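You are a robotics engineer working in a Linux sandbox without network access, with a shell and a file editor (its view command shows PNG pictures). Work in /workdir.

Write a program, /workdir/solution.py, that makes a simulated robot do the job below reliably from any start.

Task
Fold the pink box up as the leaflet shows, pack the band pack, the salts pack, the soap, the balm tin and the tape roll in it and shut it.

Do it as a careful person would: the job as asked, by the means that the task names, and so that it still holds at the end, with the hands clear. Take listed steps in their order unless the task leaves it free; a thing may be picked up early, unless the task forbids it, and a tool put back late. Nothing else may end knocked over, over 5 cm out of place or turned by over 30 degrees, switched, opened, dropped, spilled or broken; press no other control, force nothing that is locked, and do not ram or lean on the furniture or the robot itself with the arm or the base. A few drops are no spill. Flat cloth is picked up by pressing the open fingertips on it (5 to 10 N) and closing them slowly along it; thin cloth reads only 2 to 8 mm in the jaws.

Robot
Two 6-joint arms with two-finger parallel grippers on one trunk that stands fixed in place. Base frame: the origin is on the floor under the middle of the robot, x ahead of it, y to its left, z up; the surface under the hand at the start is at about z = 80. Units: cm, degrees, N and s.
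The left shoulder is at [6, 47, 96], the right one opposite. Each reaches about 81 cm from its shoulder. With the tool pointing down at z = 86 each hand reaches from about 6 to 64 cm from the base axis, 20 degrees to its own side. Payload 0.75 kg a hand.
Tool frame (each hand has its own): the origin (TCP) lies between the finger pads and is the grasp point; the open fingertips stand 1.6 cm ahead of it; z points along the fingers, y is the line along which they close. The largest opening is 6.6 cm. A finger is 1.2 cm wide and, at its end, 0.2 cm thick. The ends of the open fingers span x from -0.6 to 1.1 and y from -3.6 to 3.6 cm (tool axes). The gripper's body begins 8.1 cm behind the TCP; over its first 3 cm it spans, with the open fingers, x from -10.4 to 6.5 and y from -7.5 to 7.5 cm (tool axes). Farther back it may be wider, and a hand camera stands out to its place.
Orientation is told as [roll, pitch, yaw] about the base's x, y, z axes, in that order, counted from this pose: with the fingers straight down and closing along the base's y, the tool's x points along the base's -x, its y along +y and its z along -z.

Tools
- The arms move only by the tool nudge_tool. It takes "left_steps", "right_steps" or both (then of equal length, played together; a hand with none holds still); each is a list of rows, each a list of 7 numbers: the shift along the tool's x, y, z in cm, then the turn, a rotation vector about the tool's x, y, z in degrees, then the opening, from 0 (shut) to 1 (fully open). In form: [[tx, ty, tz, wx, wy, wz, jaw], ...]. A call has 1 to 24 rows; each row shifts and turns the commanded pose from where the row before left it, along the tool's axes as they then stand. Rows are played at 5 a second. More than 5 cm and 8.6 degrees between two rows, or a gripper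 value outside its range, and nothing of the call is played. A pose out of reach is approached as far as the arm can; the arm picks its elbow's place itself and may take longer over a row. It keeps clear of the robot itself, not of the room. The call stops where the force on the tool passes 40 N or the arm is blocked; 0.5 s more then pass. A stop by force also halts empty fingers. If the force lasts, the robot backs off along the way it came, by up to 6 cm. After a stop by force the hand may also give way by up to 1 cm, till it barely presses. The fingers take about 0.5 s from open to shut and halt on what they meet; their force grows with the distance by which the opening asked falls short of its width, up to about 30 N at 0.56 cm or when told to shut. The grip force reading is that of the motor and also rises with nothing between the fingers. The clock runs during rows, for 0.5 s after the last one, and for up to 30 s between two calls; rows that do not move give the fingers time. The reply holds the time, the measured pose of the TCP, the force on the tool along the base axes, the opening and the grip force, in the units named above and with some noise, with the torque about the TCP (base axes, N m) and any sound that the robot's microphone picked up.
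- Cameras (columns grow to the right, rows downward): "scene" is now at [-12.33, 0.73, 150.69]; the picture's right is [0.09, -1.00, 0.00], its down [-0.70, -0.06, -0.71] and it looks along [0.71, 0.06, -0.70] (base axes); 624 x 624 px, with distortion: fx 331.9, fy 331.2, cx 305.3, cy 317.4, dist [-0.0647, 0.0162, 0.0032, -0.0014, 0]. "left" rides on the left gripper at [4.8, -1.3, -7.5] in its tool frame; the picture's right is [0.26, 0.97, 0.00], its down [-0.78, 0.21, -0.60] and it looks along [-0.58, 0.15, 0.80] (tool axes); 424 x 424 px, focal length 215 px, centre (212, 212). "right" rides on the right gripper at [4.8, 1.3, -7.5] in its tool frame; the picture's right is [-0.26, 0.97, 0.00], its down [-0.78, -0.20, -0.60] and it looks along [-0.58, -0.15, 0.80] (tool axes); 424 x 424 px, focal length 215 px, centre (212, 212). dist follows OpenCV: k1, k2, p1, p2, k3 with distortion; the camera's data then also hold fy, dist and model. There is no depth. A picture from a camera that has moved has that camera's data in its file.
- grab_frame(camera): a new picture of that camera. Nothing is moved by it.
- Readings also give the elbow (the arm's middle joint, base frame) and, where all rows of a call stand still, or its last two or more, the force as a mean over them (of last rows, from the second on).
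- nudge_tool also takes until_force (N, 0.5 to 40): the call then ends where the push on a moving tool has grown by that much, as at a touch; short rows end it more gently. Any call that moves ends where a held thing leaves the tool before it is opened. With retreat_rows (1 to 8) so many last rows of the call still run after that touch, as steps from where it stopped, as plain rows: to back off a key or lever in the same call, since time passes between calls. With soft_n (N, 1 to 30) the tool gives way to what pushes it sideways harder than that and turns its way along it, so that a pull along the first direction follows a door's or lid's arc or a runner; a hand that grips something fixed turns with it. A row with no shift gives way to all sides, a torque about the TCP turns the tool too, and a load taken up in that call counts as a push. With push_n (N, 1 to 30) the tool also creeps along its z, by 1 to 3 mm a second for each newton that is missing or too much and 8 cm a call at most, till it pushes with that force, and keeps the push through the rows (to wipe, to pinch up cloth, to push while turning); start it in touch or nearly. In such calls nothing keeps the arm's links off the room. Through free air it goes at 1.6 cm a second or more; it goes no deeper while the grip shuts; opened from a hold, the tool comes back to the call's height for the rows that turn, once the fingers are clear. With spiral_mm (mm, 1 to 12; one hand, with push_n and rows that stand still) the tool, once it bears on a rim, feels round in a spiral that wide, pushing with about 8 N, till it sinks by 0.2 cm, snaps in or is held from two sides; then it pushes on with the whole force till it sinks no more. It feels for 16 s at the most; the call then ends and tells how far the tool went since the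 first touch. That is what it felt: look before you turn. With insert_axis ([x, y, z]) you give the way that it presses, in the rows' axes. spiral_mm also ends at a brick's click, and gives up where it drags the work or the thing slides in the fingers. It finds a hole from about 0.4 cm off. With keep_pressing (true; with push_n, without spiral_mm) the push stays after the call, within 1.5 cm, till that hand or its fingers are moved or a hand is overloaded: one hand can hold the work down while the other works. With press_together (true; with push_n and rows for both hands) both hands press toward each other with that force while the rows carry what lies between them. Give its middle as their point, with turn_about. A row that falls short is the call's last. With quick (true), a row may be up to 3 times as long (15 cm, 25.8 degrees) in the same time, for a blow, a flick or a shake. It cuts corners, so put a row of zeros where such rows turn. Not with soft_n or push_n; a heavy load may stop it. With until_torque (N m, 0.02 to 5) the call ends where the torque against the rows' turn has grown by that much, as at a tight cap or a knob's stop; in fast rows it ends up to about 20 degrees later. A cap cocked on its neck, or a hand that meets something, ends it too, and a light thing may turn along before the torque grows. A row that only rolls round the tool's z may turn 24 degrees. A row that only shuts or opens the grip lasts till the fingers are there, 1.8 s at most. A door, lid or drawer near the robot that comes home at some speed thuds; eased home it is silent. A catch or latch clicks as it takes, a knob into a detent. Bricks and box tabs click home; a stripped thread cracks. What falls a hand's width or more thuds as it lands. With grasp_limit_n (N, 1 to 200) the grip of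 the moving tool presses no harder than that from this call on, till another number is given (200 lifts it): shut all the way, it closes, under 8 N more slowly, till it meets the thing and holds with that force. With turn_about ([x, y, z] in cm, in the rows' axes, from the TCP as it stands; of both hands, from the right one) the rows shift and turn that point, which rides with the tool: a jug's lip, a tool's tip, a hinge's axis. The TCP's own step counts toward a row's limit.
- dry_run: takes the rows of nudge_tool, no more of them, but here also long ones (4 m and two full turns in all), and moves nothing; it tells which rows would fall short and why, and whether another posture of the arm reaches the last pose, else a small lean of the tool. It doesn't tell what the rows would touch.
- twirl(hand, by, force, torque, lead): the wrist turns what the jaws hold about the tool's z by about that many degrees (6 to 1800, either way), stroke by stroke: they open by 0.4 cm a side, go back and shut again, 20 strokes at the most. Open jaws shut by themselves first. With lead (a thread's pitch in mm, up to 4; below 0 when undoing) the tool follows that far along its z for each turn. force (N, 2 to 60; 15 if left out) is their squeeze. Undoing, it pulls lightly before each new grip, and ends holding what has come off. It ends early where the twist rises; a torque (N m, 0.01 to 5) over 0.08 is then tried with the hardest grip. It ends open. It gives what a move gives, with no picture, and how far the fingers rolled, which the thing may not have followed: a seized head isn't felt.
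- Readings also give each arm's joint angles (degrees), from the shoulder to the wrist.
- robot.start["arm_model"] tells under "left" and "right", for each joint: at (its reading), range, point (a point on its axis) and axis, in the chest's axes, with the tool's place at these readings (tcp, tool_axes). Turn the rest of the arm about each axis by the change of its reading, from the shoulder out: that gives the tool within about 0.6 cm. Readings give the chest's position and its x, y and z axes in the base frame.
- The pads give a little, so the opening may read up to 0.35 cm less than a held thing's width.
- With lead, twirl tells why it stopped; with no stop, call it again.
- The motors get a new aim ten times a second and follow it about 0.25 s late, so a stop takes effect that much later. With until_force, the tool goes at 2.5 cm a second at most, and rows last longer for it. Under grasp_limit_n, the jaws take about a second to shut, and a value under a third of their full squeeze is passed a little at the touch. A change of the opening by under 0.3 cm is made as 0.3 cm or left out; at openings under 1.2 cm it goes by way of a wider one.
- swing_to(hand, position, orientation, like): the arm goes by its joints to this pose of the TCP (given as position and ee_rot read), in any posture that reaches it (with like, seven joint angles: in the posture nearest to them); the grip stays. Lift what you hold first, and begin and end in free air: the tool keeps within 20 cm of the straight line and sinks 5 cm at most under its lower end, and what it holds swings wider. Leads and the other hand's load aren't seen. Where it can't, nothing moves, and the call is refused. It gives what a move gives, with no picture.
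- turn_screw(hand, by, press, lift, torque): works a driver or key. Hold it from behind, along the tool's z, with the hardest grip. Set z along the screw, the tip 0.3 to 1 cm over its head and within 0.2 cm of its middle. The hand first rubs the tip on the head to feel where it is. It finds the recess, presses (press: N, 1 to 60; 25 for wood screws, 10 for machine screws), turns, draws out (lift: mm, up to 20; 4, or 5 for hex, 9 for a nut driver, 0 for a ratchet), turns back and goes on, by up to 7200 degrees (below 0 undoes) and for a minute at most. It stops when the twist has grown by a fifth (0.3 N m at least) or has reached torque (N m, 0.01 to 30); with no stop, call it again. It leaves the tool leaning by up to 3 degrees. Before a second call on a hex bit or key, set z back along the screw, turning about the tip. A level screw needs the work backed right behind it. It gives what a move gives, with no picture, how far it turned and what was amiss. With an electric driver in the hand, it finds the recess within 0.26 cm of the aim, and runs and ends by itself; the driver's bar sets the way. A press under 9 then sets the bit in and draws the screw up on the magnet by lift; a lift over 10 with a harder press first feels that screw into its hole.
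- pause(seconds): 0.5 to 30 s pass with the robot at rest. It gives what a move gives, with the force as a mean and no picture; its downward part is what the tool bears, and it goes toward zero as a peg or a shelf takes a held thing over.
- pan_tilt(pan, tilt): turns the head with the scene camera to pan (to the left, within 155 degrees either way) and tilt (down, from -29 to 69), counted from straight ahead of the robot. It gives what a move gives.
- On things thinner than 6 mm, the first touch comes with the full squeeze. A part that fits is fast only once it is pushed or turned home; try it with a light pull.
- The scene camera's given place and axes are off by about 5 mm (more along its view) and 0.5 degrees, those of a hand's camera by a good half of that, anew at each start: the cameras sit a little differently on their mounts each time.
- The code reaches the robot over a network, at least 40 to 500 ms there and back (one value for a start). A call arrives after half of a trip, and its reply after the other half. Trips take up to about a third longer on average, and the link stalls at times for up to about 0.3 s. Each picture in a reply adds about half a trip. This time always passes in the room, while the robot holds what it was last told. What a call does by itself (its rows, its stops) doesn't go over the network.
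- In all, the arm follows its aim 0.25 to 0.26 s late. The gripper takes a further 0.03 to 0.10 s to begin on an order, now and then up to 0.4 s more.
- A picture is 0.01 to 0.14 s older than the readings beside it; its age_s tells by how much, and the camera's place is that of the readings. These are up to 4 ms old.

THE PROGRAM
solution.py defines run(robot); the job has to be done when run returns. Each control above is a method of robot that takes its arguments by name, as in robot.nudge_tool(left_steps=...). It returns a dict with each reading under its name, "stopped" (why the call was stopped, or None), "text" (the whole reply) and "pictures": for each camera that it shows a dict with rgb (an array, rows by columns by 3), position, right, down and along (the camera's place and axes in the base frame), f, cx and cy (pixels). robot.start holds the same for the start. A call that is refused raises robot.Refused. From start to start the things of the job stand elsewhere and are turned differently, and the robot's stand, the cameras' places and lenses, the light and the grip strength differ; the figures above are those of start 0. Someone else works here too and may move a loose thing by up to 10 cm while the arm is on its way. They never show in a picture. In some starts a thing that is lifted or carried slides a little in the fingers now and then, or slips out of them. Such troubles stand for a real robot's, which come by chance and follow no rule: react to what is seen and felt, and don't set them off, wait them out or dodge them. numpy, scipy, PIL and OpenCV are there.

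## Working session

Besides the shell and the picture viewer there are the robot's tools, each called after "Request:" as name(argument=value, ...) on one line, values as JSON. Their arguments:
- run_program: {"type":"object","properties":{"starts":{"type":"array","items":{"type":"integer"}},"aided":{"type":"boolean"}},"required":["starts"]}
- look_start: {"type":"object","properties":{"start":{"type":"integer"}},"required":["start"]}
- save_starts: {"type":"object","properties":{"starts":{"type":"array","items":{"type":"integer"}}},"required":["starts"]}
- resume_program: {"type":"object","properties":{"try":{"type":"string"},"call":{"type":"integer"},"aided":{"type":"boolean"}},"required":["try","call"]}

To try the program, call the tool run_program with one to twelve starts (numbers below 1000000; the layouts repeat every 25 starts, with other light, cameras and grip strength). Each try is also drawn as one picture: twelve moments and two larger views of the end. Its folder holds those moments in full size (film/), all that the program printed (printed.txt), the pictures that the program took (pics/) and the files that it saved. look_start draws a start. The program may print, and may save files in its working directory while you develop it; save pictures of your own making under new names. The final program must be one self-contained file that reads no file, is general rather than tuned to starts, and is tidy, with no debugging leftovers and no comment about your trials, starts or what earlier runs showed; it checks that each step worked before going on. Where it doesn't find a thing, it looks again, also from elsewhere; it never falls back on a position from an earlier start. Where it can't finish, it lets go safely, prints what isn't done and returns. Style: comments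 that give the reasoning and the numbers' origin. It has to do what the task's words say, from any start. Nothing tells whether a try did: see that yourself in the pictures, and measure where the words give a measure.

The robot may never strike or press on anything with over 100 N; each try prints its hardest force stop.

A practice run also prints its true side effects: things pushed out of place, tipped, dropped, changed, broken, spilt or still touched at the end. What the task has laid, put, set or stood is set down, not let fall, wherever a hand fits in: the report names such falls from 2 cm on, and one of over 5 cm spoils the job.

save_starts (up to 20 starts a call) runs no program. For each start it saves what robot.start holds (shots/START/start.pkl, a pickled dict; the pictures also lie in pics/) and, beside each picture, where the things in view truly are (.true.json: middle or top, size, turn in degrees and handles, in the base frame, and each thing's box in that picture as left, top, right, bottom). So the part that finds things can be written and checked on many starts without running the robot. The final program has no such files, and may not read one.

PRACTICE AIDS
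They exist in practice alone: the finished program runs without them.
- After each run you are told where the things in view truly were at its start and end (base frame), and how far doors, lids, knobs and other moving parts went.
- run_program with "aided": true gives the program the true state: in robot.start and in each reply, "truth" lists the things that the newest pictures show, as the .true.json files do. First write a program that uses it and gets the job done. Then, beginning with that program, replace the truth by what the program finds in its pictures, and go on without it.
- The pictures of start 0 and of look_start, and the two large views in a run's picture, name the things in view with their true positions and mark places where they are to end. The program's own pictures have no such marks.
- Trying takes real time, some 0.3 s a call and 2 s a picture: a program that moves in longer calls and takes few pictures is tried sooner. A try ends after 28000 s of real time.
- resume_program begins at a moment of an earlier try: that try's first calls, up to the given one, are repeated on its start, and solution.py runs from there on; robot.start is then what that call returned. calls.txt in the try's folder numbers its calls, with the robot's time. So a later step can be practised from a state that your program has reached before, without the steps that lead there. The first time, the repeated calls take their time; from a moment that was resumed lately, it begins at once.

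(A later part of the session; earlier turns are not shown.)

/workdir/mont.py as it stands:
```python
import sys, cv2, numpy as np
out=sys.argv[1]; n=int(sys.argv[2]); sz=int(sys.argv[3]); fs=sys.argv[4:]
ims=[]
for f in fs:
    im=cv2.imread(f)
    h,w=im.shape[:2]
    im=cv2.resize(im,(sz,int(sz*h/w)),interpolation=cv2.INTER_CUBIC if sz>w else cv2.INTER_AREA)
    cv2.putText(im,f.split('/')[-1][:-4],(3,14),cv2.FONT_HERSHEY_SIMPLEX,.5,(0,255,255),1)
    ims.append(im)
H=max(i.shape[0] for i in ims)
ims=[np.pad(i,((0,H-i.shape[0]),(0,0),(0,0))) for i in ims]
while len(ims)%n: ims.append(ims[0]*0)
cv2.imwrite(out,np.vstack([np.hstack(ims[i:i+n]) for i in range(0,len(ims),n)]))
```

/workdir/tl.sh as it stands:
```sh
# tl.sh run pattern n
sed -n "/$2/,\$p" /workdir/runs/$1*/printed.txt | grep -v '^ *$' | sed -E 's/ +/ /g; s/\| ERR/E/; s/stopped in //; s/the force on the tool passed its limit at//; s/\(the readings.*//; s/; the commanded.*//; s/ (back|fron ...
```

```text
truly, at the end (base frame, cm): pink box inside top [39.9, 22.0, 80.3], turned 3.0 degrees; pink box back wall middle [39.5, 30.1, 82.6], turned to 87.6 degrees (shut 90.0, open 0.0); pink box lid middle [39.9, 22.5, 84.7], turned to 94.8 degrees (shut 90.0, open 0.0); pink box left side middle [28.8, 21.2, 82.6], turned to 90.4 degrees (shut 90.0, open 0.0); pink box wall top middle [40.4, 14.0, 85.0], turned to 92.0 degrees (shut 90.0, open 0.0); pink box right side middle [51.1, 22.4, 82.6], turned to 89.7 degrees (shut 90.0, open 0.0); pink box lid flap middle [40.3, 14.8, 82.4], turned to 84.9 degrees (shut 90.0, open 0.0); pink box inner wall middle [40.4, 14.3, 82.6], turned to 87.1 degrees (shut 90.0, open 0.0); pink box front wall middle [40.4, 13.6, 82.6], turned to 89.4 degrees (shut 90.0,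 open 0.0); middle bench drawer middle [45.0, 25.0, 66.8], slid to 0.0 (shut 0.0, open 36.0); strap ring middle [49.7, -24.5, 80.2], turned 0.0 degrees; clear key middle [53.1, -18.5, 85.9], slid to -0.0 (shut 0.0, open 0.2); start key middle [53.1, -14.5, 85.9], slid to -0.0 (shut 0.0, open 0.2); dark goods tray middle [36.1, -9.1, 80.5], turned -90.0 degrees; hold timer middle [52.5, -14.5, 82.9], turned -90.0 degrees; add key middle [53.1, -10.5, 85.9], slid to -0.0 (shut 0.0, open 0.2)
truly, parts that move: pink box left side turns from 90 (shut) to 0 (open) degrees: 0 at the start, 0 to 150.8 on the way, 90.4 at the end; pink box left front ear turns from 90 (shut) to 0 (open) degrees: -0 at the start, -45.3 to 147.2 on the way, 89.6 at the end; pink box left back ear turns from 90 (shut) to 0 (open) degrees: 0 at the start, -45.2 to 162.3 on the way, 89.7 at the end; add key slides from 0 (shut) to 2 (open) mm: -0 at the start, -0 to -0 on the way, -0 at the end; start key slides from 0 (shut) to 2 (open) mm: -0 at the start, -0 to -0 on the way, -0 at the end; clear key slides from 0 (shut) to 2 (open) mm: -0 at the start, -0 to -0 on the way, -0 at the end; pink box front wall turns from 90 (shut) to 0 (open) degrees: -0 at the start, -0.6 to 90.6 on the way, 89.4 at the end; pink box wall top turns from 90 (shut) to 0 (open) degrees: -0 at the start, -0.1 to 138.6 on the way, 92 at the end

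start 424: the program ran to its end; ended at 1524 s after 810 calls; force stops 0; side effects: kit salts was dropped, not set down; salts pack was let fall 5 cm into its place; picture: runs/096_start424/film.png
truly, at the start (base frame, cm): pink box middle [51.8, 17.2, 80.1], turned 21.0 degrees; band pack middle [48.5, -9.4, 81.5], turned -87.0 degrees; pink box inside top [51.7, 17.4, 80.3], turned 21.0 degrees; salts pack middle [41.1, -9.2, 81.6], turned -94.0 degrees; soap middle [33.8, -9.3, 81.3], turned -88.0 degrees; balm tin middle [45.0, -19.2, 81.3], turned -90.0 degrees; tape roll middle [36.5, -19.2, 81.6], turned -90.0 degrees; dark goods tray middle [41.0, -14.0, 80.5], turned -90.0 degrees; start key middle [58.1, -19.5, 85.9], slid to -0.0 (shut 0.0, open 0.2); add key middle [58.1, -15.5, 85.9], slid to -0.0 (shut 0.0, open 0.2); clear key middle [58.1, -23.5, 85.9], slid to -0.0 (shut 0.0, open 0.2); hold timer middle [57.5, -19.5, 82.9], turned -90.0 degrees; strap ring middle [54.7, -29.5, 80.2], turned 0.0 degrees; pink box left front ear middle [42.9, 2.3, 80.1], turned to -0.0 degrees (shut 90.0, open 0.0); pink box left side middle [39.1, 12.4, 80.1], turned to 0.0 degrees (shut 90.0, open 0.0); pink box left back ear middle [35.3, 22.3, 80.1], turned to 0.0 degrees (shut 90.0, open 0.0)
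truly, at the end (base frame, cm): pink box middle [40.6, 22.4, 80.1], turned 0.0 degrees; band pack middle [35.8, 25.3, 81.4], turned 0.0 degrees; pink box inside top [40.6, 22.6, 80.3], turned 0.0 degrees; salts pack middle [34.2, 11.9, 82.0], turned 3.0 degrees; soap middle [33.8, -9.4, 81.3], turned -88.0 degrees; balm tin middle [45.0, -19.3, 81.3], turned -90.0 degrees; tape roll middle [36.5, -19.3, 81.6], turned -90.0 degrees; pink box left back ear middle [32.2, 29.9, 82.6], turned to 96.4 degrees (shut 90.0, open 0.0); pink box right back ear middle [49.0, 30.0, 82.6], turned to 96.1 degrees (shut 90.0, open 0.0); pink box back wall middle [40.5, 33.0, 80.2], turned to 0.0 degrees (shut 90.0, open 0.0); pink box left side middle [29.5, 22.4, 82.6], turned to 90.4 degrees (shut 90.0, open 0.0); pink box wall top middle [40.6, 14.6, 85.0], turned to 94.0 degrees (shut 90.0, open 0.0); pink box left lid wing middle [30.1, 43.4, 82.0], turned to 100.1 degrees (shut 90.0, open 0.0); pink box lid middle [40.5, 43.1, 80.2], turned to -0.0 degrees (shut 90.0, open 0.0); pink box right side middle [51.8, 22.5, 82.6], turned to 89.7 degrees (shut 90.0, open 0.0); pink box right lid wing middle [51.0, 43.5, 82.0], turned to 96.0 degrees (shut 90.0, open 0.0)
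truly, parts that move: start key slides from 0 (shut) to 2 (open) mm: -0 at the start, -0 to -0 on the way, -0 at the end; add key slides from 0 (shut) to 2 (open) mm: -0 at the start, -0 to -0 on the way, -0 at the end; clear key slides from 0 (shut) to 2 (open) mm: -0 at the start, -0 to -0 on the way, -0 at the end; pink box left front ear turns from 90 (shut) to 0 (open) degrees: -0 at the start, -27.9 to 148.9 on the way, 89.6 at the end; pink box left side turns from 90 (shut) to 0 (open) degrees: 0 at the start, 0 to 146.7 on the way, 90.4 at the end; pink box left back ear turns from 90 (shut) to 0 (open) degrees: 0 at the start, -27.9 to 167.5 on the way, 96.4 at the end; pink box left lid wing turns from 90 (shut) to 0 (open) degrees: 0 at the start, -0.1 to 167 on the way, 100.1 at the end; pink box back wall turns from 90 (shut) to 0 (open) degrees: -0 at the start, -1.2 to 3.3 on the way, 0 at the end

start 402: the program ran to its end; ended at 1660 s after 840 calls; force stops 0; side effects: none; picture: runs/096_start402/film.png
truly, at the start (base frame, cm): pink box middle [44.6, 24.4, 80.1], turned 1.0 degrees; band pack middle [53.5, -4.4, 81.5], turned -87.0 degrees; pink box inside top [44.6, 24.6, 80.3], turned 1.0 degrees; salts pack middle [46.1, -4.2, 81.6], turned -94.0 degrees; soap middle [38.8, -4.3, 81.3], turned -88.0 degrees; balm tin middle [50.0, -14.2, 81.3], turned -90.0 degrees; tape roll middle [41.5, -14.2, 81.6], turned -90.0 degrees; dark goods tray middle [46.0, -9.0, 80.5], turned -90.0 degrees; pink box left front ear middle [31.2, 13.4, 80.1], turned to -0.0 degrees (shut 90.0, open 0.0); pink box left side middle [31.0, 24.1, 80.1], turned to -0.0 degrees (shut 90.0, open 0.0); pink box front wall middle [44.8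, 13.8, 80.1], turned to -0.0 degrees (shut 90.0, open 0.0); pink box wall top middle [44.9, 11.0, 80.1], turned to -0.0 degrees (shut 90.0, open 0.0); pink box inner wall middle [44.9, 8.2, 80.1], turned to -0.0 degrees (shut 90.0, open 0.0); pink box left back ear middle [30.8, 34.7, 80.1], turned to 0.0 degrees (shut 90.0, open 0.0); add key middle [63.1, -10.5, 85.9], slid to -0.0 (shut 0.0, open 0.2); start key middle [63.1, -14.5, 85.9], slid to -0.0 (shut 0.0, open 0.2)
truly, at the end (base frame, cm): pink box inside top [40.0, 22.0, 80.3], turned 1.0 degrees; pink box back wall middle [39.9, 30.1, 82.6], turned to 87.6 degrees (shut 90.0, open 0.0); pink box lid middle [40.0, 22.5, 84.7], turned to 94.6 degrees (shut 90.0, open 0.0); pink box left side middle [28.9, 21.7, 82.6], turned to 91.5 degrees (shut 90.0, open 0.0); pink box wall top middle [40.1, 14.0, 85.0], turned to 91.4 degrees (shut 90.0, open 0.0); pink box right side middle [51.2, 22.0, 82.6], turned to 89.6 degrees (shut 90.0, open 0.0); pink box lid flap middle [40.1, 14.8, 82.4], turned to 85.1 degrees (shut 90.0, open 0.0); pink box inner wall middle [40.1, 14.4, 82.6], turned to 87.8 degrees (shut 90.0, open 0.0); pink box front wall middle [40.1, 13.7, 82.6], turned to 89.4 degrees (shut 90.0, open 0.0); middle bench drawer middle [55.0, 25.0, 66.8], slid to 0.0 (shut 0.0, open 36.0); dark goods tray middle [46.1, -9.1, 80.5], turned -90.0 degrees; strap ring middle [59.7, -24.5, 80.2], turned 0.0 degrees; clear key middle [63.1, -18.5, 85.9], slid to -0.0 (shut 0.0, open 0.2); start key middle [63.1, -14.5, 85.9], slid to -0.0 (shut 0.0, open 0.2); hold timer middle [62.5, -14.5, 82.9], turned -90.0 degrees
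truly, parts that move: pink box left front ear turns from 90 (shut) to 0 (open) degrees: -0 at the start, -50.8 to 148.8 on the way, 89.6 at the end; pink box left side turns from 90 (shut) to 0 (open) degrees: -0 at the start, -0 to 152.3 on the way, 91.5 at the end; pink box front wall turns from 90 (shut) to 0 (open) degrees: -0 at the start, -0.2 to 90.6 on the way, 89.4 at the end; pink box wall top turns from 90 (shut) to 0 (open) degrees: -0 at the start, -0 to 145.5 on the way, 91.4 at the end; pink box inner wall turns from 90 (shut) to 0 (open) degrees: -0 at the start, -1.1 to 110 on the way, 87.8 at the end; pink box left back ear turns from 90 (shut) to 0 (open) degrees: 0 at the start, -50.7 to 165.9 on the way, 89.5 at the end; add key slides from 0 (shut) to 2 (open) mm: -0 at the start, -0 to -0 on the way, -0 at the end; start key slides from 0 (shut) to 2 (open) mm: -0 at the start, -0 to -0 on the way, -0 at the end

start 403: the program ran to its end; ended at 1462 s after 858 calls; force stops 4, the hardest at 52 N; side effects: none; picture: runs/096_start403/film.png
truly, at the start (base frame, cm): pink box middle [44.5, 36.3, 80.1], turned -7.0 degrees; band pack middle [48.5, 5.6, 81.5], turned -87.0 degrees; pink box inside top [44.6, 36.5, 80.3], turned -7.0 degrees; salts pack middle [41.1, 5.8, 81.6], turned -94.0 degrees; soap middle [33.8, 5.7, 81.3], turned -88.0 degrees; balm tin middle [45.0, -4.2, 81.3], turned -90.0 degrees; tape roll middle [36.5, -4.2, 81.6], turned -90.0 degrees; dark goods tray middle [41.0, 1.0, 80.5], turned -90.0 degrees; pink box left side middle [31.0, 38.1, 80.1], turned to 0.0 degrees (shut 90.0, open 0.0); pink box left front ear middle [29.7, 27.4, 80.1], turned to -0.0 degrees (shut 90.0, open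 0.0); pink box left back ear middle [32.4, 48.6, 80.1], turned to 0.0 degrees (shut 90.0, open 0.0); pink box front wall middle [43.2, 25.8, 80.1], turned to -0.0 degrees (shut 90.0, open 0.0); add key middle [58.1, -0.5, 85.9], slid to -0.0 (shut 0.0, open 0.2); start key middle [58.1, -4.5, 85.9], slid to -0.0 (shut 0.0, open 0.2); pink box wall top middle [42.8, 23.0, 80.1], turned to -0.0 degrees (shut 90.0, open 0.0); pink box inner wall middle [42.4, 20.3, 80.1], turned to -0.0 degrees (shut 90.0, open 0.0)
truly, at the end (base frame, cm): pink box inside top [40.6, 27.3, 80.3], turned 1.0 degrees; pink box back wall middle [40.5, 35.4, 82.6], turned to 87.6 degrees (shut 90.0, open 0.0); pink box lid middle [40.6, 27.9, 84.8], turned to 94.2 degrees (shut 90.0, open 0.0); pink box left side middle [29.5, 27.1, 82.6], turned to 91.1 degrees (shut 90.0, open 0.0); pink box wall top middle [40.7, 19.3, 85.0], turned to 91.7 degrees (shut 90.0, open 0.0); pink box right side middle [51.8, 27.3, 82.6], turned to 89.5 degrees (shut 90.0, open 0.0); pink box lid flap middle [40.7, 20.1, 82.5], turned to 85.5 degrees (shut 90.0, open 0.0); pink box inner wall middle [40.7, 19.7, 82.6], turned to 87.5 degrees (shut 90.0, open 0.0); pink box front wall middle [40.7, 19.0, 82.6], turned to 89.4 degrees (shut 90.0, open 0.0); middle bench drawer middle [50.0, 35.0, 66.8], slid to 0.0 (shut 0.0, open 36.0); dark goods tray middle [41.2, 0.7, 80.5], turned -90.0 degrees; strap ring middle [54.7, -14.5, 80.2], turned 0.0 degrees; clear key middle [58.1, -8.5, 85.9], slid to -0.0 (shut 0.0, open 0.2); add key middle [58.1, -0.5, 85.9], slid to -0.0 (shut 0.0, open 0.2); right bench drawer middle [50.0, -39.7, 66.8], slid to 0.0 (shut 0.0, open 36.0)
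truly, parts that move: pink box left side turns from 90 (shut) to 0 (open) degrees: 0 at the start, 0 to 146.7 on the way, 91.1 at the end; pink box left front ear turns from 90 (shut) to 0 (open) degrees: -0 at the start, -27.9 to 143.2 on the way, 89.6 at the end; pink box left back ear turns from 90 (shut) to 0 (open) degrees: 0 at the start, -27.9 to 161.3 on the way, 89.5 at the end; pink box front wall turns from 90 (shut) to 0 (open) degrees: -0 at the start, -0.3 to 93.1 on the way, 89.4 at the end; add key slides from 0 (shut) to 2 (open) mm: -0 at the start, -0 to -0 on the way, -0 at the end; start key slides from 0 (shut) to 2 (open) mm: -0 at the start, -0 to -0 on the way, -0 at the end; pink box wall top turns from 90 (shut) to 0 (open) degrees: -0 at the start, -0 to 147.6 on the way, 91.7 at the end; pink box inner wall turns from 90 (shut) to 0 (open) degrees: -0 at the start, -1.1 to 107.1 on the way, 87.5 at the end

start 405: the program ran to its end; ended at 1668 s after 912 calls; force stops 0; side effects: kit soap was dropped, not set down; soap was let fall 6 cm into its place; picture: runs/096_start405/film.png
truly, at the start (base frame, cm): pink box middle [41.3, 26.7, 80.1], turned 3.0 degrees; band pack middle [43.5, -4.4, 81.5], turned -87.0 degrees; pink box inside top [41.3, 26.9, 80.3], turned 3.0 degrees; salts pack middle [36.1, -4.2, 81.6], turned -94.0 degrees; soap middle [28.8, -4.3, 81.3], turned -88.0 degrees; balm tin middle [40.0, -14.2, 81.3], turned -90.0 degrees; tape roll middle [31.5, -14.2, 81.6], turned -90.0 degrees; dark goods tray middle [36.0, -9.0, 80.5], turned -90.0 degrees; add key middle [53.1, -10.5, 85.9], slid to -0.0 (shut 0.0, open 0.2); start key middle [53.1, -14.5, 85.9], slid to -0.0 (shut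 0.0, open 0.2); clear key middle [53.1, -18.5, 85.9], slid to -0.0 (shut 0.0, open 0.2); hold timer middle [52.5, -14.5, 82.9], turned -90.0 degrees; pink box inner wall middle [42.2, 10.6, 80.1], turned to -0.0 degrees (shut 90.0, open 0.0); strap ring middle [49.7, -24.5, 80.2], turned 0.0 degrees; pink box left front ear middle [28.3, 15.2, 80.1], turned to -0.0 degrees (shut 90.0, open 0.0); pink box wall top middle [42.0, 13.3, 80.1], turned to -0.0 degrees (shut 90.0, open 0.0)
truly, at the end (base frame, cm): pink box inside top [39.6, 21.7, 80.3], turned 0.0 degrees; pink box back wall middle [39.6, 29.8, 82.6], turned to 87.6 degrees (shut 90.0, open 0.0); pink box lid middle [39.6, 22.2, 84.7], turned to 94.8 degrees (shut 90.0, open 0.0); pink box left side middle [28.4, 21.5, 82.6], turned to 89.7 degrees (shut 90.0, open 0.0); pink box wall top middle [39.6, 13.7, 85.0], turned to 91.5 degrees (shut 90.0, open 0.0); pink box right side middle [50.8, 21.6, 82.6], turned to 89.7 degrees (shut 90.0, open 0.0); pink box lid flap middle [39.6, 14.5, 82.4], turned to 84.9 degrees (shut 90.0, open 0.0); pink box inner wall middle [39.6, 14.1, 82.6], turned to 87.7 degrees (shut 90.0, open 0.0); pink box front wall middle [39.6, 13.4, 82.6], turned to 89.4 degrees (shut 90.0, open 0.0); middle bench drawer middle [45.0, 25.0, 66.8], slid to 0.0 (shut 0.0, open 36.0); strap ring middle [49.7, -24.5, 80.2], turned 0.0 degrees; clear key middle [53.1, -18.5, 85.9], slid to -0.0 (shut 0.0, open 0.2); start key middle [53.1, -14.5, 85.9], slid to -0.0 (shut 0.0, open 0.2); dark goods tray middle [36.2, -9.3, 80.5], turned -90.0 degrees; hold timer middle [52.5, -14.5, 82.9], turned -90.0 degrees; add key middle [53.1, -10.5, 85.9], slid to -0.0 (shut 0.0, open 0.2)
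truly, parts that move: add key slides from 0 (shut) to 2 (open) mm: -0 at the start, -0 to -0 on the way, -0 at the end; start key slides from 0 (shut) to 2 (open) mm: -0 at the start, -0 to -0 on the way, -0 at the end; clear key slides from 0 (shut) to 2 (open) mm: -0 at the start, -0 to -0 on the way, -0 at the end; pink box inner wall turns from 90 (shut) to 0 (open) degrees: -0 at the start, -1.3 to 105.3 on the way, 87.7 at the end; pink box left front ear turns from 90 (shut) to 0 (open) degrees: -0 at the start, -43.6 to 150.4 on the way, 89.6 at the end; pink box wall top turns from 90 (shut) to 0 (open) degrees: -0 at the start, -0 to 130.3 on the way, 91.5 at the end; pink box left side turns from 90 (shut) to 0 (open) degrees: 0 at the start, 0 to 150.4 on the way, 89.7 at the end; pink box front wall turns from 90 (shut) to 0 (open) degrees: -0 at the start, -0.1 to 90.6 on the way, 89.4 at the end

start 412: the program ran to its end; ended at 401 s after 221 calls; force stops 1, the hardest at 40 N; side effects: none; picture: runs/096_start412/film.png
truly, at the start (base frame, cm): pink box middle [37.5, 15.6, 80.1], turned -12.0 degrees; band pack middle [43.4, -15.1, 81.5], turned -88.0 degrees; pink box inside top [37.5, 15.8, 80.3], turned -12.0 degrees; salts pack middle [36.0, -14.8, 81.6], turned -95.0 degrees; soap middle [28.7, -14.8, 81.3], turned -89.0 degrees; balm tin middle [39.7, -24.9, 81.3], turned -91.0 degrees; tape roll middle [31.2, -24.8, 81.6], turned -91.0 degrees; pink box left front ear middle [22.0, 7.9, 80.1], turned to -0.0 degrees (shut 90.0, open 0.0); pink box front wall middle [35.3, 5.2, 80.1], turned to -0.0 degrees (shut 90.0, open 0.0); pink box wall top middle [34.7, 2.5, 80.1], turned to -0.0 degrees (shut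 90.0, open 0.0); pink box inner wall middle [34.2, -0.2, 80.1], turned to -0.0 degrees (shut 90.0, open 0.0); pink box left side middle [24.2, 18.4, 80.1], turned to 0.0 degrees (shut 90.0, open 0.0); dark goods tray middle [35.8, -19.6, 80.5], turned -91.0 degrees; pink box right front ear middle [48.6, 2.3, 80.1], turned to -0.0 degrees (shut 90.0, open 0.0); pink box left back ear middle [26.4, 28.8, 80.1], turned to 0.0 degrees (shut 90.0, open 0.0); pink box back wall middle [39.7, 26.0, 80.1], turned to -0.0 degrees (shut 90.0, open 0.0)
truly, at the end (base frame, cm): pink box middle [55.2, 17.8, 80.2], turned 11.0 degrees; band pack middle [43.4, -15.1, 81.5], turned -88.0 degrees; pink box inside top [55.2, 18.0, 80.3], turned 11.0 degrees; salts pack middle [36.0, -14.8, 81.6], turned -95.0 degrees; soap middle [28.7, -14.8, 81.3], turned -89.0 degrees; balm tin middle [39.7, -24.9, 81.3], turned -91.0 degrees; tape roll middle [31.2, -24.8, 81.6], turned -91.0 degrees; pink box left side middle [43.7, 15.6, 82.6], turned to 77.4 degrees (shut 90.0, open 0.0); pink box left back ear middle [41.7, 25.9, 82.5], turned to -1.3 degrees (shut 90.0, open 0.0); pink box left front ear middle [45.8, 5.0, 82.5], turned to -1.1 degrees (shut 90.0, open 0.0); pink box back wall middle [53.2, 28.3, 80.2], turned to -0.0 degrees (shut 90.0, open 0.0); pink box left lid wing middle [38.8, 36.1, 80.2], turned to 0.0 degrees (shut 90.0, open 0.0); pink box front wall middle [57.3, 7.4, 80.2], turned to -0.0 degrees (shut 90.0, open 0.0); pink box lid middle [51.2, 38.2, 80.2], turned to 0.0 degrees (shut 90.0, open 0.0); pink box wall top middle [57.8, 4.7, 80.1], turned to 0.0 degrees (shut 90.0, open 0.0); pink box inner wall middle [58.3, 2.0, 80.2], turned to 0.0 degrees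 (shut 90.0, open 0.0)
truly, parts that move: pink box left front ear turns from 90 (shut) to 0 (open) degrees: -0 at the start, -1.2 to -0 on the way, -1.1 at the end; pink box front wall turns from 90 (shut) to 0 (open) degrees: -0 at the start, -0 to 0.1 on the way, -0 at the end; pink box wall top turns from 90 (shut) to 0 (open) degrees: -0 at the start, -0 to -0 on the way, 0 at the end; pink box inner wall turns from 90 (shut) to 0 (open) degrees: -0 at the start, -0 to -0 on the way, 0 at the end; pink box left side turns from 90 (shut) to 0 (open) degrees: 0 at the start, 0 to 134 on the way, 77.4 at the end; pink box right front ear turns from 90 (shut) to 0 (open) degrees: -0 at the start, -0 to -0 on the way, 0 at the end; pink box left back ear turns from 90 (shut) to 0 (open) degrees: 0 at the start, -1.3 to 0 on the way, -1.3 at the end; pink box back wall turns from 90 (shut) to 0 (open) degrees: -0 at the start, -0 to -0 on the way, -0 at the end

start 416: the program ran to its end; ended at 1519 s after 849 calls; force stops 0; side effects: kit balm was dropped, not set down; balm tin was let fall 6 cm into its place; picture: runs/096_start416/film.png
truly, at the start (base frame, cm): pink box middle [49.6, 24.3, 80.1], turned -3.0 degrees; band pack middle [48.5, -4.4, 81.5], turned -87.0 degrees; pink box inside top [49.6, 24.5, 80.3], turned -3.0 degrees; salts pack middle [41.1, -4.2, 81.6], turned -94.0 degrees; soap middle [33.8, -4.3, 81.3], turned -88.0 degrees; balm tin middle [45.0, -14.2, 81.3], turned -90.0 degrees; tape roll middle [36.5, -14.2, 81.6], turned -90.0 degrees; pink box left front ear middle [35.4, 14.3, 80.1], turned to -0.0 degrees (shut 90.0, open 0.0); dark goods tray middle [41.0, -9.0, 80.5], turned -90.0 degrees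; pink box left side middle [36.0, 25.0, 80.1], turned to 0.0 degrees (shut 90.0, open 0.0); pink box front wall middle [49.0, 13.7, 80.1], turned to -0.0 degrees (shut 90.0, open 0.0); pink box wall top middle [48.9, 10.9, 80.1], turned to -0.0 degrees (shut 90.0, open 0.0); pink box inner wall middle [48.7, 8.2, 80.1], turned to -0.0 degrees (shut 90.0, open 0.0); add key middle [58.1, -10.5, 85.9], slid to -0.0 (shut 0.0, open 0.2); start key middle [58.1, -14.5, 85.9], slid to -0.0 (shut 0.0, open 0.2); clear key middle [58.1, -18.5, 85.9], slid to -0.0 (shut 0.0, open 0.2)
truly, at the end (base frame, cm): pink box inside top [40.7, 21.3, 80.3], turned 1.0 degrees; pink box back wall middle [40.6, 29.3, 82.6], turned to 87.6 degrees (shut 90.0, open 0.0); pink box lid middle [40.7, 21.8, 84.8], turned to 93.9 degrees (shut 90.0, open 0.0); pink box left side middle [29.6, 20.9, 82.6], turned to 91.3 degrees (shut 90.0, open 0.0); pink box wall top middle [40.8, 13.2, 85.0], turned to 92.2 degrees (shut 90.0, open 0.0); pink box right side middle [51.8, 21.3, 82.6], turned to 90.0 degrees (shut 90.0, open 0.0); pink box lid flap middle [40.8, 14.1, 82.6], turned to 85.8 degrees (shut 90.0, open 0.0); pink box inner wall middle [40.8, 13.6, 82.6], turned to 87.0 degrees (shut 90.0, open 0.0); pink box front wall middle [40.8, 12.9, 82.6], turned to 89.4 degrees (shut 90.0, open 0.0); middle bench drawer middle [50.0, 25.0, 66.8], slid to 0.0 (shut 0.0, open 36.0); strap ring middle [54.7, -24.5, 80.2], turned 0.0 degrees; clear key middle [58.1, -18.5, 85.9], slid to -0.0 (shut 0.0, open 0.2); dark goods tray middle [41.0, -9.0, 80.5], turned -90.0 degrees; start key middle [58.1, -14.5, 85.9], slid to -0.0 (shut 0.0, open 0.2); hold timer middle [57.5, -14.5, 82.9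], turned -90.0 degrees; add key middle [58.1, -10.5, 85.9], slid to -0.0 (shut 0.0, open 0.2)
truly, parts that move: pink box left front ear turns from 90 (shut) to 0 (open) degrees: -0 at the start, -53.6 to 150.2 on the way, 89.6 at the end; pink box left side turns from 90 (shut) to 0 (open) degrees: 0 at the start, 0 to 153.1 on the way, 91.3 at the end; pink box front wall turns from 90 (shut) to 0 (open) degrees: -0 at the start, -0.2 to 90.5 on the way, 89.4 at the end; pink box wall top turns from 90 (shut) to 0 (open) degrees: -0 at the start, -0.2 to 147.2 on the way, 92.2 at the end; pink box inner wall turns from 90 (shut) to 0 (open) degrees: -0 at the start, -1.3 to 107.1 on the way, 87 at the end; add key slides from 0 (shut) to 2 (open) mm: -0 at the start, -0 to -0 on the way, -0 at the end; start key slides from 0 (shut) to 2 (open) mm: -0 at the start, -0 to -0 on the way, -0 at the end; clear key slides from 0 (shut) to 2 (open) mm: -0 at the start, -0 to -0 on the way, -0 at the end

start 420: the program ran to its end; ended at 1654 s after 852 calls; force stops 1, the hardest at 44 N; side effects: none; picture: runs/096_start420/film.png
truly, at the start (base frame, cm): pink box middle [50.5, 35.1, 80.1], turned 5.0 degrees; band pack middle [52.7, 6.0, 81.5], turned -89.0 degrees; pink box inside top [50.5, 35.3, 80.3], turned 5.0 degrees; salts pack middle [45.3, 6.6, 81.6], turned -96.0 degrees; soap middle [38.0, 6.8, 81.3], turned -90.0 degrees; balm tin middle [48.8, -3.6, 81.3], turned -92.0 degrees; tape roll middle [40.3, -3.2, 81.6], turned -92.0 degrees; pink box left front ear middle [37.9, 23.2, 80.1], turned to -0.0 degrees (shut 90.0, open 0.0); pink box left side middle [36.9, 33.9, 80.1], turned to 0.0 degrees (shut 90.0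, open 0.0); dark goods tray middle [45.0, 1.8, 80.5], turned -92.0 degrees; pink box left back ear middle [36.0, 44.4, 80.1], turned to 0.0 degrees (shut 90.0, open 0.0); pink box front wall middle [51.5, 24.6, 80.1], turned to -0.0 degrees (shut 90.0, open 0.0); pink box wall top middle [51.7, 21.8, 80.1], turned to -0.0 degrees (shut 90.0, open 0.0); pink box inner wall middle [52.0, 19.1, 80.1], turned to -0.0 degrees (shut 90.0, open 0.0); pink box back wall middle [49.5, 45.7, 80.1], turned to -0.0 degrees (shut 90.0, open 0.0); start key middle [63.1, -4.5, 85.9], slid to -0.0 (shut 0.0, open 0.2)
truly, at the end (base frame, cm): pink box inside top [39.3, 26.0, 80.3], turned 1.0 degrees; pink box back wall middle [39.2, 34.1, 82.6], turned to 87.6 degrees (shut 90.0, open 0.0); pink box lid middle [39.3, 26.5, 84.7], turned to 94.8 degrees (shut 90.0, open 0.0); pink box left side middle [28.3, 25.6, 82.6], turned to 91.5 degrees (shut 90.0, open 0.0); pink box wall top middle [39.5, 18.0, 85.0], turned to 94.9 degrees (shut 90.0, open 0.0); pink box right side middle [50.5, 26.0, 82.6], turned to 89.8 degrees (shut 90.0, open 0.0); pink box lid flap middle [39.5, 18.8, 82.4], turned to 84.8 degrees (shut 90.0, open 0.0); pink box inner wall middle [39.5, 18.3, 82.6], turned to 84.3 degrees (shut 90.0, open 0.0); pink box front wall middle [39.5, 17.6, 82.6], turned to 89.4 degrees (shut 90.0, open 0.0); middle bench drawer middle [55.0, 35.0, 66.8], slid to 0.0 (shut 0.0, open 36.0); dark goods tray middle [45.7, -0.3, 80.5], turned -91.0 degrees
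truly, parts that move: pink box left front ear turns from 90 (shut) to 0 (open) degrees: -0 at the start, -53.6 to 147.8 on the way, 89.6 at the end; pink box left side turns from 90 (shut) to 0 (open) degrees: 0 at the start, 0 to 153.1 on the way, 91.5 at the end; pink box left back ear turns from 90 (shut) to 0 (open) degrees: 0 at the start, -53.5 to 164.1 on the way, 89.5 at the end; pink box front wall turns from 90 (shut) to 0 (open) degrees: -0 at the start, -0.6 to 91.5 on the way, 89.4 at the end; pink box wall top turns from 90 (shut) to 0 (open) degrees: -0 at the start, -0 to 152 on the way, 94.9 at the end; pink box inner wall turns from 90 (shut) to 0 (open) degrees: -0 at the start, -1.3 to 107.4 on the way, 84.3 at the end; pink box back wall turns from 90 (shut) to 0 (open) degrees: -0 at the start, -0.7 to 90.7 on the way, 87.6 at the end; start key slides from 0 (shut) to 2 (open) mm: -0 at the start, -0 to -0 on the way, -0 at the end

start 422: the program ran to its end; ended at 1657 s after 835 calls; force stops 1, the hardest at 46 N; side effects: none; picture: runs/096_start422/film.png
truly, at the start (base frame, cm): pink box middle [40.1, 24.0, 80.1], turned 11.0 degrees; band pack middle [43.1, -4.3, 81.5], turned -89.0 degrees; pink box inside top [40.1, 24.2, 80.3], turned 11.0 degrees; salts pack middle [35.7, -3.9, 81.6], turned -96.0 degrees; soap middle [28.4, -3.7, 81.3], turned -90.0 degrees; balm tin middle [39.3, -14.0, 81.3], turned -92.0 degrees; tape roll middle [30.8, -13.7, 81.6], turned -92.0 degrees; dark goods tray middle [35.5, -8.6, 80.5], turned -92.0 degrees; add key middle [53.1, -10.5, 85.9], slid to -0.0 (shut 0.0, open 0.2); start key middle [53.1, -14.5, 85.9], slid to -0.0 (shut 0.0, open 0.2); clear key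 middle [53.1, -18.5, 85.9], slid to -0.0 (shut 0.0, open 0.2); hold timer middle [52.5, -14.5, 82.9], turned -90.0 degrees; pink box inner wall middle [43.2, 8.2, 80.1], turned to -0.0 degrees (shut 90.0, open 0.0); pink box left side middle [26.7, 21.4, 80.1], turned to 0.0 degrees (shut 90.0, open 0.0); pink box left front ear middle [28.8, 10.8, 80.1], turned to -0.0 degrees (shut 90.0, open 0.0); pink box front wall middle [42.1, 13.6, 80.1], turned to -0.0 degrees (shut 90.0, open 0.0)
truly, at the end (base frame, cm): pink box inside top [40.0, 20.3, 80.3], turned 2.0 degrees; pink box back wall middle [39.7, 28.4, 82.6], turned to 87.6 degrees (shut 90.0, open 0.0); pink box lid middle [40.0, 20.8, 84.7], turned to 94.6 degrees (shut 90.0, open 0.0); pink box left side middle [28.9, 19.7, 82.6], turned to 89.8 degrees (shut 90.0, open 0.0); pink box wall top middle [40.3, 12.3, 85.0], turned to 94.3 degrees (shut 90.0, open 0.0); pink box right side middle [51.2, 20.6, 82.6], turned to 89.7 degrees (shut 90.0, open 0.0); pink box lid flap middle [40.3, 13.1, 82.4], turned to 85.1 degrees (shut 90.0, open 0.0); pink box inner wall middle [40.3, 12.7, 82.6], turned to 84.8 degrees (shut 90.0, open 0.0); pink box front wall middle [40.3, 11.9, 82.6], turned to 89.4 degrees (shut 90.0, open 0.0); middle bench drawer middle [45.0, 25.0, 66.8], slid to 0.0 (shut 0.0, open 36.0); strap ring middle [49.7, -24.5, 80.2], turned 0.0 degrees; clear key middle [53.1, -18.5, 85.9], slid to -0.0 (shut 0.0, open 0.2); start key middle [53.1, -14.5, 85.9], slid to -0.0 (shut 0.0, open 0.2); dark goods tray middle [35.6, -8.7, 80.5], turned -92.0 degrees; hold timer middle [52.5, -14.5, 82.9], turned -90.0 degrees; add key middle [53.1, -10.5, 85.9], slid to -0.0 (shut 0.0, open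 0.2)
truly, parts that move: add key slides from 0 (shut) to 2 (open) mm: -0 at the start, -0 to -0 on the way, -0 at the end; start key slides from 0 (shut) to 2 (open) mm: -0 at the start, -0 to -0 on the way, -0 at the end; clear key slides from 0 (shut) to 2 (open) mm: -0 at the start, -0 to -0 on the way, -0 at the end; pink box inner wall turns from 90 (shut) to 0 (open) degrees: -0 at the start, -1.2 to 98.5 on the way, 84.8 at the end; pink box left side turns from 90 (shut) to 0 (open) degrees: 0 at the start, 0 to 154 on the way, 89.8 at the end; pink box left front ear turns from 90 (shut) to 0 (open) degrees: -0 at the start, -56.7 to 149.8 on the way, 89.6 at the end; pink box front wall turns from 90 (shut) to 0 (open) degrees: -0 at the start, -0.3 to 90.6 on the way, 89.4 at the end; pink box wall top turns from 90 (shut) to 0 (open) degrees: -0 at the start, -0 to 146.7 on the way, 94.3 at the end
```

```bash
cd /workdir; grep -v '^ *$' runs/096_start408/printed.txt | cut -c1-150 | head -12; echo; sh tl.sh 096_start412 'look' 70 | sed -E 's/ F \[[^]]*\]//; s/ err \[[^]]*\]//' | cut -c1-110
```

```text
   sync r
   sync l
BADLOOK 9 l s193/394 h269/287 box [45.4 22.3] 6.1 ([0.1 0. ])  | ERR 
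BADLOOK 12 l s204/401 h290/305 box [45.3 22.3] 6.1 ([0. 0.])  | ERR 
BADLOOK 15 l s205/401 h307/324 box [45.3 22.4] 6.1 ([0.  0.1])  | ERR 
BADLOOK 18 l s196/401 h329/342 box [45.3 22.3] 6.1 ([-0.  0.])  | ERR 
Traceback (most recent call last):
  File "solution.py", line 2261, in run
    try: script(J)
         ~~~~~~^^^
  File "solution.py", line 2270, in script
    J.find_box(); J.home = J.box.p[:2].copy()

look 9 l s367/383 h309/323 box [37.7 16.3] -12.0 ([0.2 0.7]) E 
look 12 l s275/319 h113/116 box [37.8 16.2] -11.9 ([0.3 0.6]) side-=-1 E 
 pinch tilt -2.7 slid 0.16 spare 0.09 dz -0.07 w6.2/6.6 gf 10.1 [37.3, 15.6] 
 stroke 0>56 press 18/12 w4.0/5.5 gf 0.0 [37.2, 15.6] 
look 21 l s282/329 h107/112 box [37.4 16.2] -12.2 ([0.3 0.7]) side-=-1 E 
 pinch tilt -3.3 slid 0.07 spare -0.04 dz -0.04 w6.0/6.6 gf 9.4 [37.2, 15.5] 
 stroke 0>56 press 19/12 w5.2/5.4 gf 7.7 [37.2, 15.4] side-=53
 STOP 27 row 2 (left hand): the held thing left the tool
 sync l
look 33 l s297/338 h95/107 box [37.8 16.1] -12.1 ([0.2 0.7]) side-=19 E 
 pinch tilt 1.0 slid 0.25 spare -0.56 dz 0.02 w5.5/6.6 gf 9.3 [37.4, 15.4] side-=22
 stroke 19>82 press 14/12 w4.5/4.3 gf 6.8 [37.6, 15.3] side-=82
look 43 l s277/316 h94/104 box [38.9 15.7] -11.0 ([0.2 0.6]) side-=37 E 
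 pinch tilt 1.0 slid 0.44 spare -1.26 dz 0.03 w4.8/6.6 gf 5.2 [38.6, 15.1] side-=47
 STOP 48 stopped (left hand):  40 N 
 stroke 53>144 press 14/12 w1.2/1.0 gf 0.0 [38.9, 14.9] side-=128
look 52 l s239/274 h86/89 box [40.3 15.1] -10.0 ([0.2 0.7]) side-=77 front ear-=-1 back ear-=-1 E 
 stroke 77>150 press 14/12 w2.1/2.3 gf 0.6 [42.3, 14.1] side-=122
look 62 l s254/264 h88/97 box [43.9 14.5] -6.7 ([0.1 0.7]) side-=77 front ear-=-1 back ear-=-1 E 
Trying to fold up the near side: the box has crept away.
 sync r
look 73 l s266/278 h113/126 box [43.9 14.5] -6.7 ([0.1 0.7]) side-=77 front ear-=-1 back ear-=-2 E 
 stroke 77>150 press 14/12 w2.2/2.3 gf 0.5 [46.1, 13.6] side-=118
look 83 l s239/264 h119/127 box [47.7 14. ] -3.9 ([0.1 0.6]) side-=77 front ear-=-1 back ear-=-2 E 
Trying to fold up the near side: the box has crept away.
look 91 l s261/279 h97/111 box [47.7 14. ] -3.9 ([0.1 0.6]) side-=78 front ear-=-1 back ear-=-2 E 
 stroke 78>150 press 14/12 w2.3/2.3 gf 0.3 [50.1, 13.3] side-=119
look 101 l s250/270 h100/109 box [51.9 13.8] 0.0 ([0.1 0.7]) side-=77 front ear-=-2 back ear-=-1 E 
Trying to fold up the near side: the box has crept away.
look 109 l s275/299 h85/94 box [51.9 13.9] 0.2 ([0.1 0.8]) E 
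 dragged w6.5/6.6 gf 0.1 [48.9, 14.8] 
look 114 l s266/302 h180/195 box [49. 15.5] -1.0 ([0.1 0.7]) E 
look 117 l s250/278 h98/113 box [49. 15.5] -1.2 ([0.1 0.7]) side-=76 front ear-=-1 back ear-=-2 E 
 stroke 76>150 press 14/12 w2.2/2.2 gf 1.0 [51.5, 14.8] side-=118
look 127 l s256/273 h100/111 box [53.1 15.5] 2.4 ([0.1 0.8]) side-=77 front ear-=-1 back ear-=-2 E 
Trying to fold up the near side: the box has crept away.
look 135 l s289/310 h85/99 box [53. 15.4] 2.5 ([-0. 0.7]) E 
 dragged w6.5/6.6 gf 0.0 [49.1, 16.2] 
look 140 l s274/303 h184/194 box [49.1 16.9] 0.2 ([0.1 0.7]) E 
look 143 l s249/270 h115/125 box [49.1 16.9] 0.0 ([0.1 0.7]) side-=76 front ear-=-1 back ear-=-2 E 
 stroke 76>150 press 14/12 w2.1/2.3 gf 0.5 [51.8, 16.4] side-=117
look 153 l s258/273 h111/126 box [53.3 17.1] 3.8 ([0.2 0.7]) side-=77 front ear-=-2 back ear-=-2 E 
Trying to fold up the near side: the box has crept away.
look 161 l s299/320 h81/94 box [53.2 17.1] 4.2 ([0.1 0.7]) E 
 dragged w6.4/6.6 gf 0.0 [49.2, 17.7] 
look 166 l s273/298 h174/191 box [49.3 18.4] 2.4 ([0.1 0.7]) E 
look 169 l s261/272 h118/127 box [49.3 18.4] 2.5 ([0.1 0.7]) side-=76 front ear-=-2 back ear-=-2 E 
 stroke 76>150 press 14/12 w2.1/2.2 gf 1.0 [51.5, 17.9] side-=122
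look 179 l s270/282 h113/122 box [53.5 18.7] 5.6 ([0.2 0.7]) side-=77 front ear-=-2 back ear-=-2 E 
Trying to fold up the near side: the box has crept away.
look 187 l s318/324 h88/98 box [53.3 18.7] 6.0 ([0. 0.7]) E 
 dragged w6.5/6.6 gf 0.0 [49.0, 18.6] 
look 192 l s278/296 h174/193 box [49.1 19.3] 2.9 ([0.1 0.7]) E 
look 195 l s258/278 h112/126 box [49.1 19.3] 2.8 ([0.1 0.7]) side-=75 front ear-=-1 back ear-=-2 E 
 stroke 75>150 press 14/12 w2.2/2.2 gf 1.0 [50.9, 18.4] side-=126
look 205 l s266/278 h110/120 box [52.5 18.9] 7.1 ([0.2 0.7]) side-=77 front ear-=-2 back ear-=-2 E 
 stroke 77>150 press 14/12 w2.2/2.3 gf 2.0 [53.7, 18.0] side-=131
look 215 l s271/286 h114/122 box [55.4 18.6] 11.2 ([0.2 0.8]) side-=77 front ear-=-3 back ear-=-2 E 
Trying to fold up the near side: the box has crept away.
FAILED side-
snap ([55.2, 17.8, 80.2], 11.0, 0) side-=77
```

```bash
cd /workdir && ls runs/096_start408/pics | grep png | tr '\n' ' '; f=$(ls runs/096_start408/pics/*scene.png); python3 mont.py v/a.png 2 500 $(echo $f | cut -d' ' -f2) $(ls runs/096_start408/pics/*left.png | tail -1)
```

```text
000_left.png 000_right.png 000_scene.png 006_scene.png 009_scene.png 010_left.png 012_scene.png 013_left.png 015_scene.png 016_left.png 018_scene.png 019_left.png 
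```

View /workdir/v/a.png

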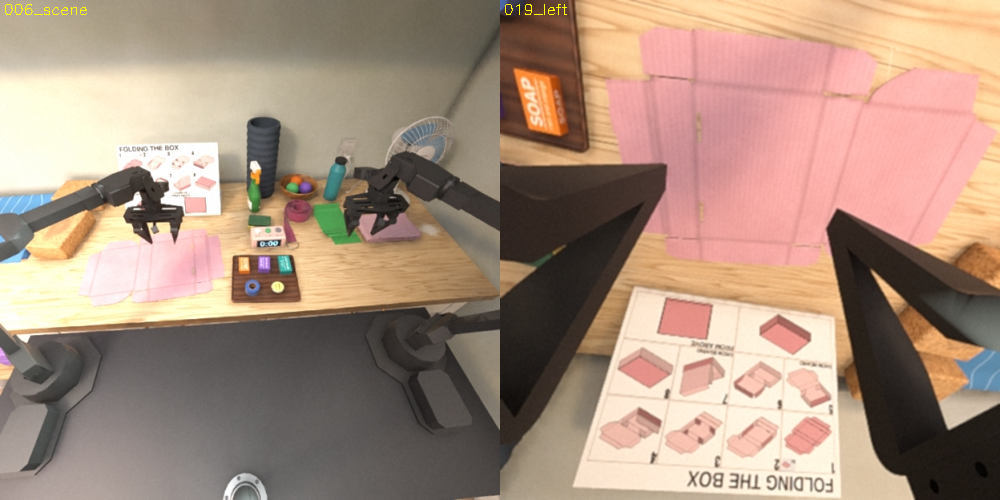

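```bash
cd /workdir && grep -n "def \|^class " src/30_vision.py; sed -n '/def pinkness/,/^def find_mount/p' src/30_vision.py | head -5; sed -n 1,75p src/30_vision.py
```

```text
3:def sample(image, uv):
10:def disc(radius):
14:class View:
17:    def __init__(self, picture, arm=None):
46:    def depth(self, points):
49:    def project(self, points):
61:    def rays(self, uv):
66:    def inside(self, uv, margin=3):
69:    def shift(self, spin, move):
75:    def correction(self):
81:    def from_above(self, image, xs, ys, z):
88:def find_mount(view):
118:def find_blank(view, box, yaws):
142:def edge_samples():
161:def lineage(name):
168:def moved_by(hinges):
172:def covered(points, owner, eye, frames):
189:class Edges:
192:    def __init__(self, view, box, only=None):
226:    def response(self, offsets):
232:        def strip(image, across):
253:    def by_motion(self):
259:def fit(views, box, loose=None, slide=0.5, spin=1.5, lift=0.0, reach=(12, 7, 4, 2.5, 2.5), only=None):
338:def likeness(views, box, only):
351:def scan(views, box, hinge, angles, unsure=()):
# ---------------------------------------------------------------- pictures

def sample(image, uv):
    """Bilinear lookup at pixel coordinates of any shape."""
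    flat = np.ascontiguousarray(uv, np.float32).reshape(-1, uv.shape[-2], 2)
    out = cv2.remap(image, flat, None, cv2.INTER_LINEAR, borderMode=cv2.BORDER_REPLICATE)
    return out.reshape(uv.shape[:-1] + image.shape[2:])


def disc(radius):
    return cv2.getStructuringElement(cv2.MORPH_ELLIPSE, (2 * radius + 1,) * 2)


class View:
    """A picture with the best guess of where its camera truly was."""

    def __init__(self, picture, arm=None):
        self.arm, self.rgb = arm, np.asarray(picture["rgb"])
        self.f = vec(picture["f"], picture.get("fy", picture["f"]))
        self.centre = vec(picture["cx"], picture["cy"]) - 0.5
        self.dist = np.array(picture.get("dist", np.zeros(5)), float)
        self.p = np.array(picture["position"], float)
        self.R = orthonormal(np.array([picture[k] for k in ("right", "down", "along")]).T)
        self.pivot = self.p
        if arm:
            pose = arm.pose()
            self.pivot = pose.tip - pose.R @ TIP
            self.p = self.pivot + pose.R @ ((self.p - arm.read_p) @ arm.read_R + arm.mount)
            self.R = pose.R @ arm.read_R.T @ self.R
        self.given = self.p, self.R
        # Logarithms make the contrasts independent of exposure and colour cast.
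        log = np.log(cv2.GaussianBlur(self.rgb.astype(np.float32), (0, 0), 0.8) + 12)
        self.log = log
        self.light = log.mean(2)
        self.pink = log[..., 0] + log[..., 2] - 2 * log[..., 1]
        # The robot is nearly black: broad dark patches may hide anything.
        bright = np.percentile(self.rgb.max(2), 90)
        dark = (cv2.blur(self.rgb.max(2), (3, 3)) < 0.42 * bright) & (self.pink < 0.22)
        self.dark = cv2.morphologyEx(dark.astype(np.uint8), cv2.MORPH_OPEN, disc(3))
        self.hidden = cv2.dilate(self.dark, disc(4))
        if arm:
            for s in (-1, 1):
                tip = pose.tip + pose.R @ vec(0, s * pose.gap / 2, -0.2)
                cv2.circle(self.hidden, tuple(int(v) for v in self.project(tip)), 16, 1, -1)

    def depth(self, points):
        return (points - self.p) @ self.R[:, 2]

    def project(self, points):
        c = (points - self.p) @ self.R
        xy = np.clip(c[..., :2] / np.maximum(c[..., 2:], 1e-3), -2, 2)
        if self.dist.any():
            k1, k2, p1, p2, k3 = self.dist
            x, y = xy[..., 0], xy[..., 1]
            r2 = x * x + y * y
            k = 1 + r2 * (k1 + r2 * (k2 + r2 * k3))
            xy = np.stack([x * k + 2 * p1 * x * y + p2 * (r2 + 2 * x * x),
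                           y * k + 2 * p2 * x * y + p1 * (r2 + 2 * y * y)], -1)
        return xy * self.f + self.centre

    def rays(self, uv):
        K = np.array([[self.f[0], 0, self.centre[0]], [0, self.f[1], self.centre[1]], [0, 0, 1]])
        xy = cv2.undistortPoints(np.array(uv, float).reshape(-1, 1, 2), K, self.dist)[:, 0]
        return np.c_[xy, np.ones(len(xy))] @ self.R.T

    def inside(self, uv, margin=3):
        return ((uv > margin) & (uv < vec(*self.light.shape[::-1]) - 1 - margin)).all(-1)

    def shift(self, spin, move):
        """Correct the camera's pose by a turn about its pivot and a shift."""
        R = rot(spin)
        self.p, self.R = self.pivot + move + R @ (self.p - self.pivot), R @ self.R
        self.pivot = self.pivot + move

    def correction(self):
```

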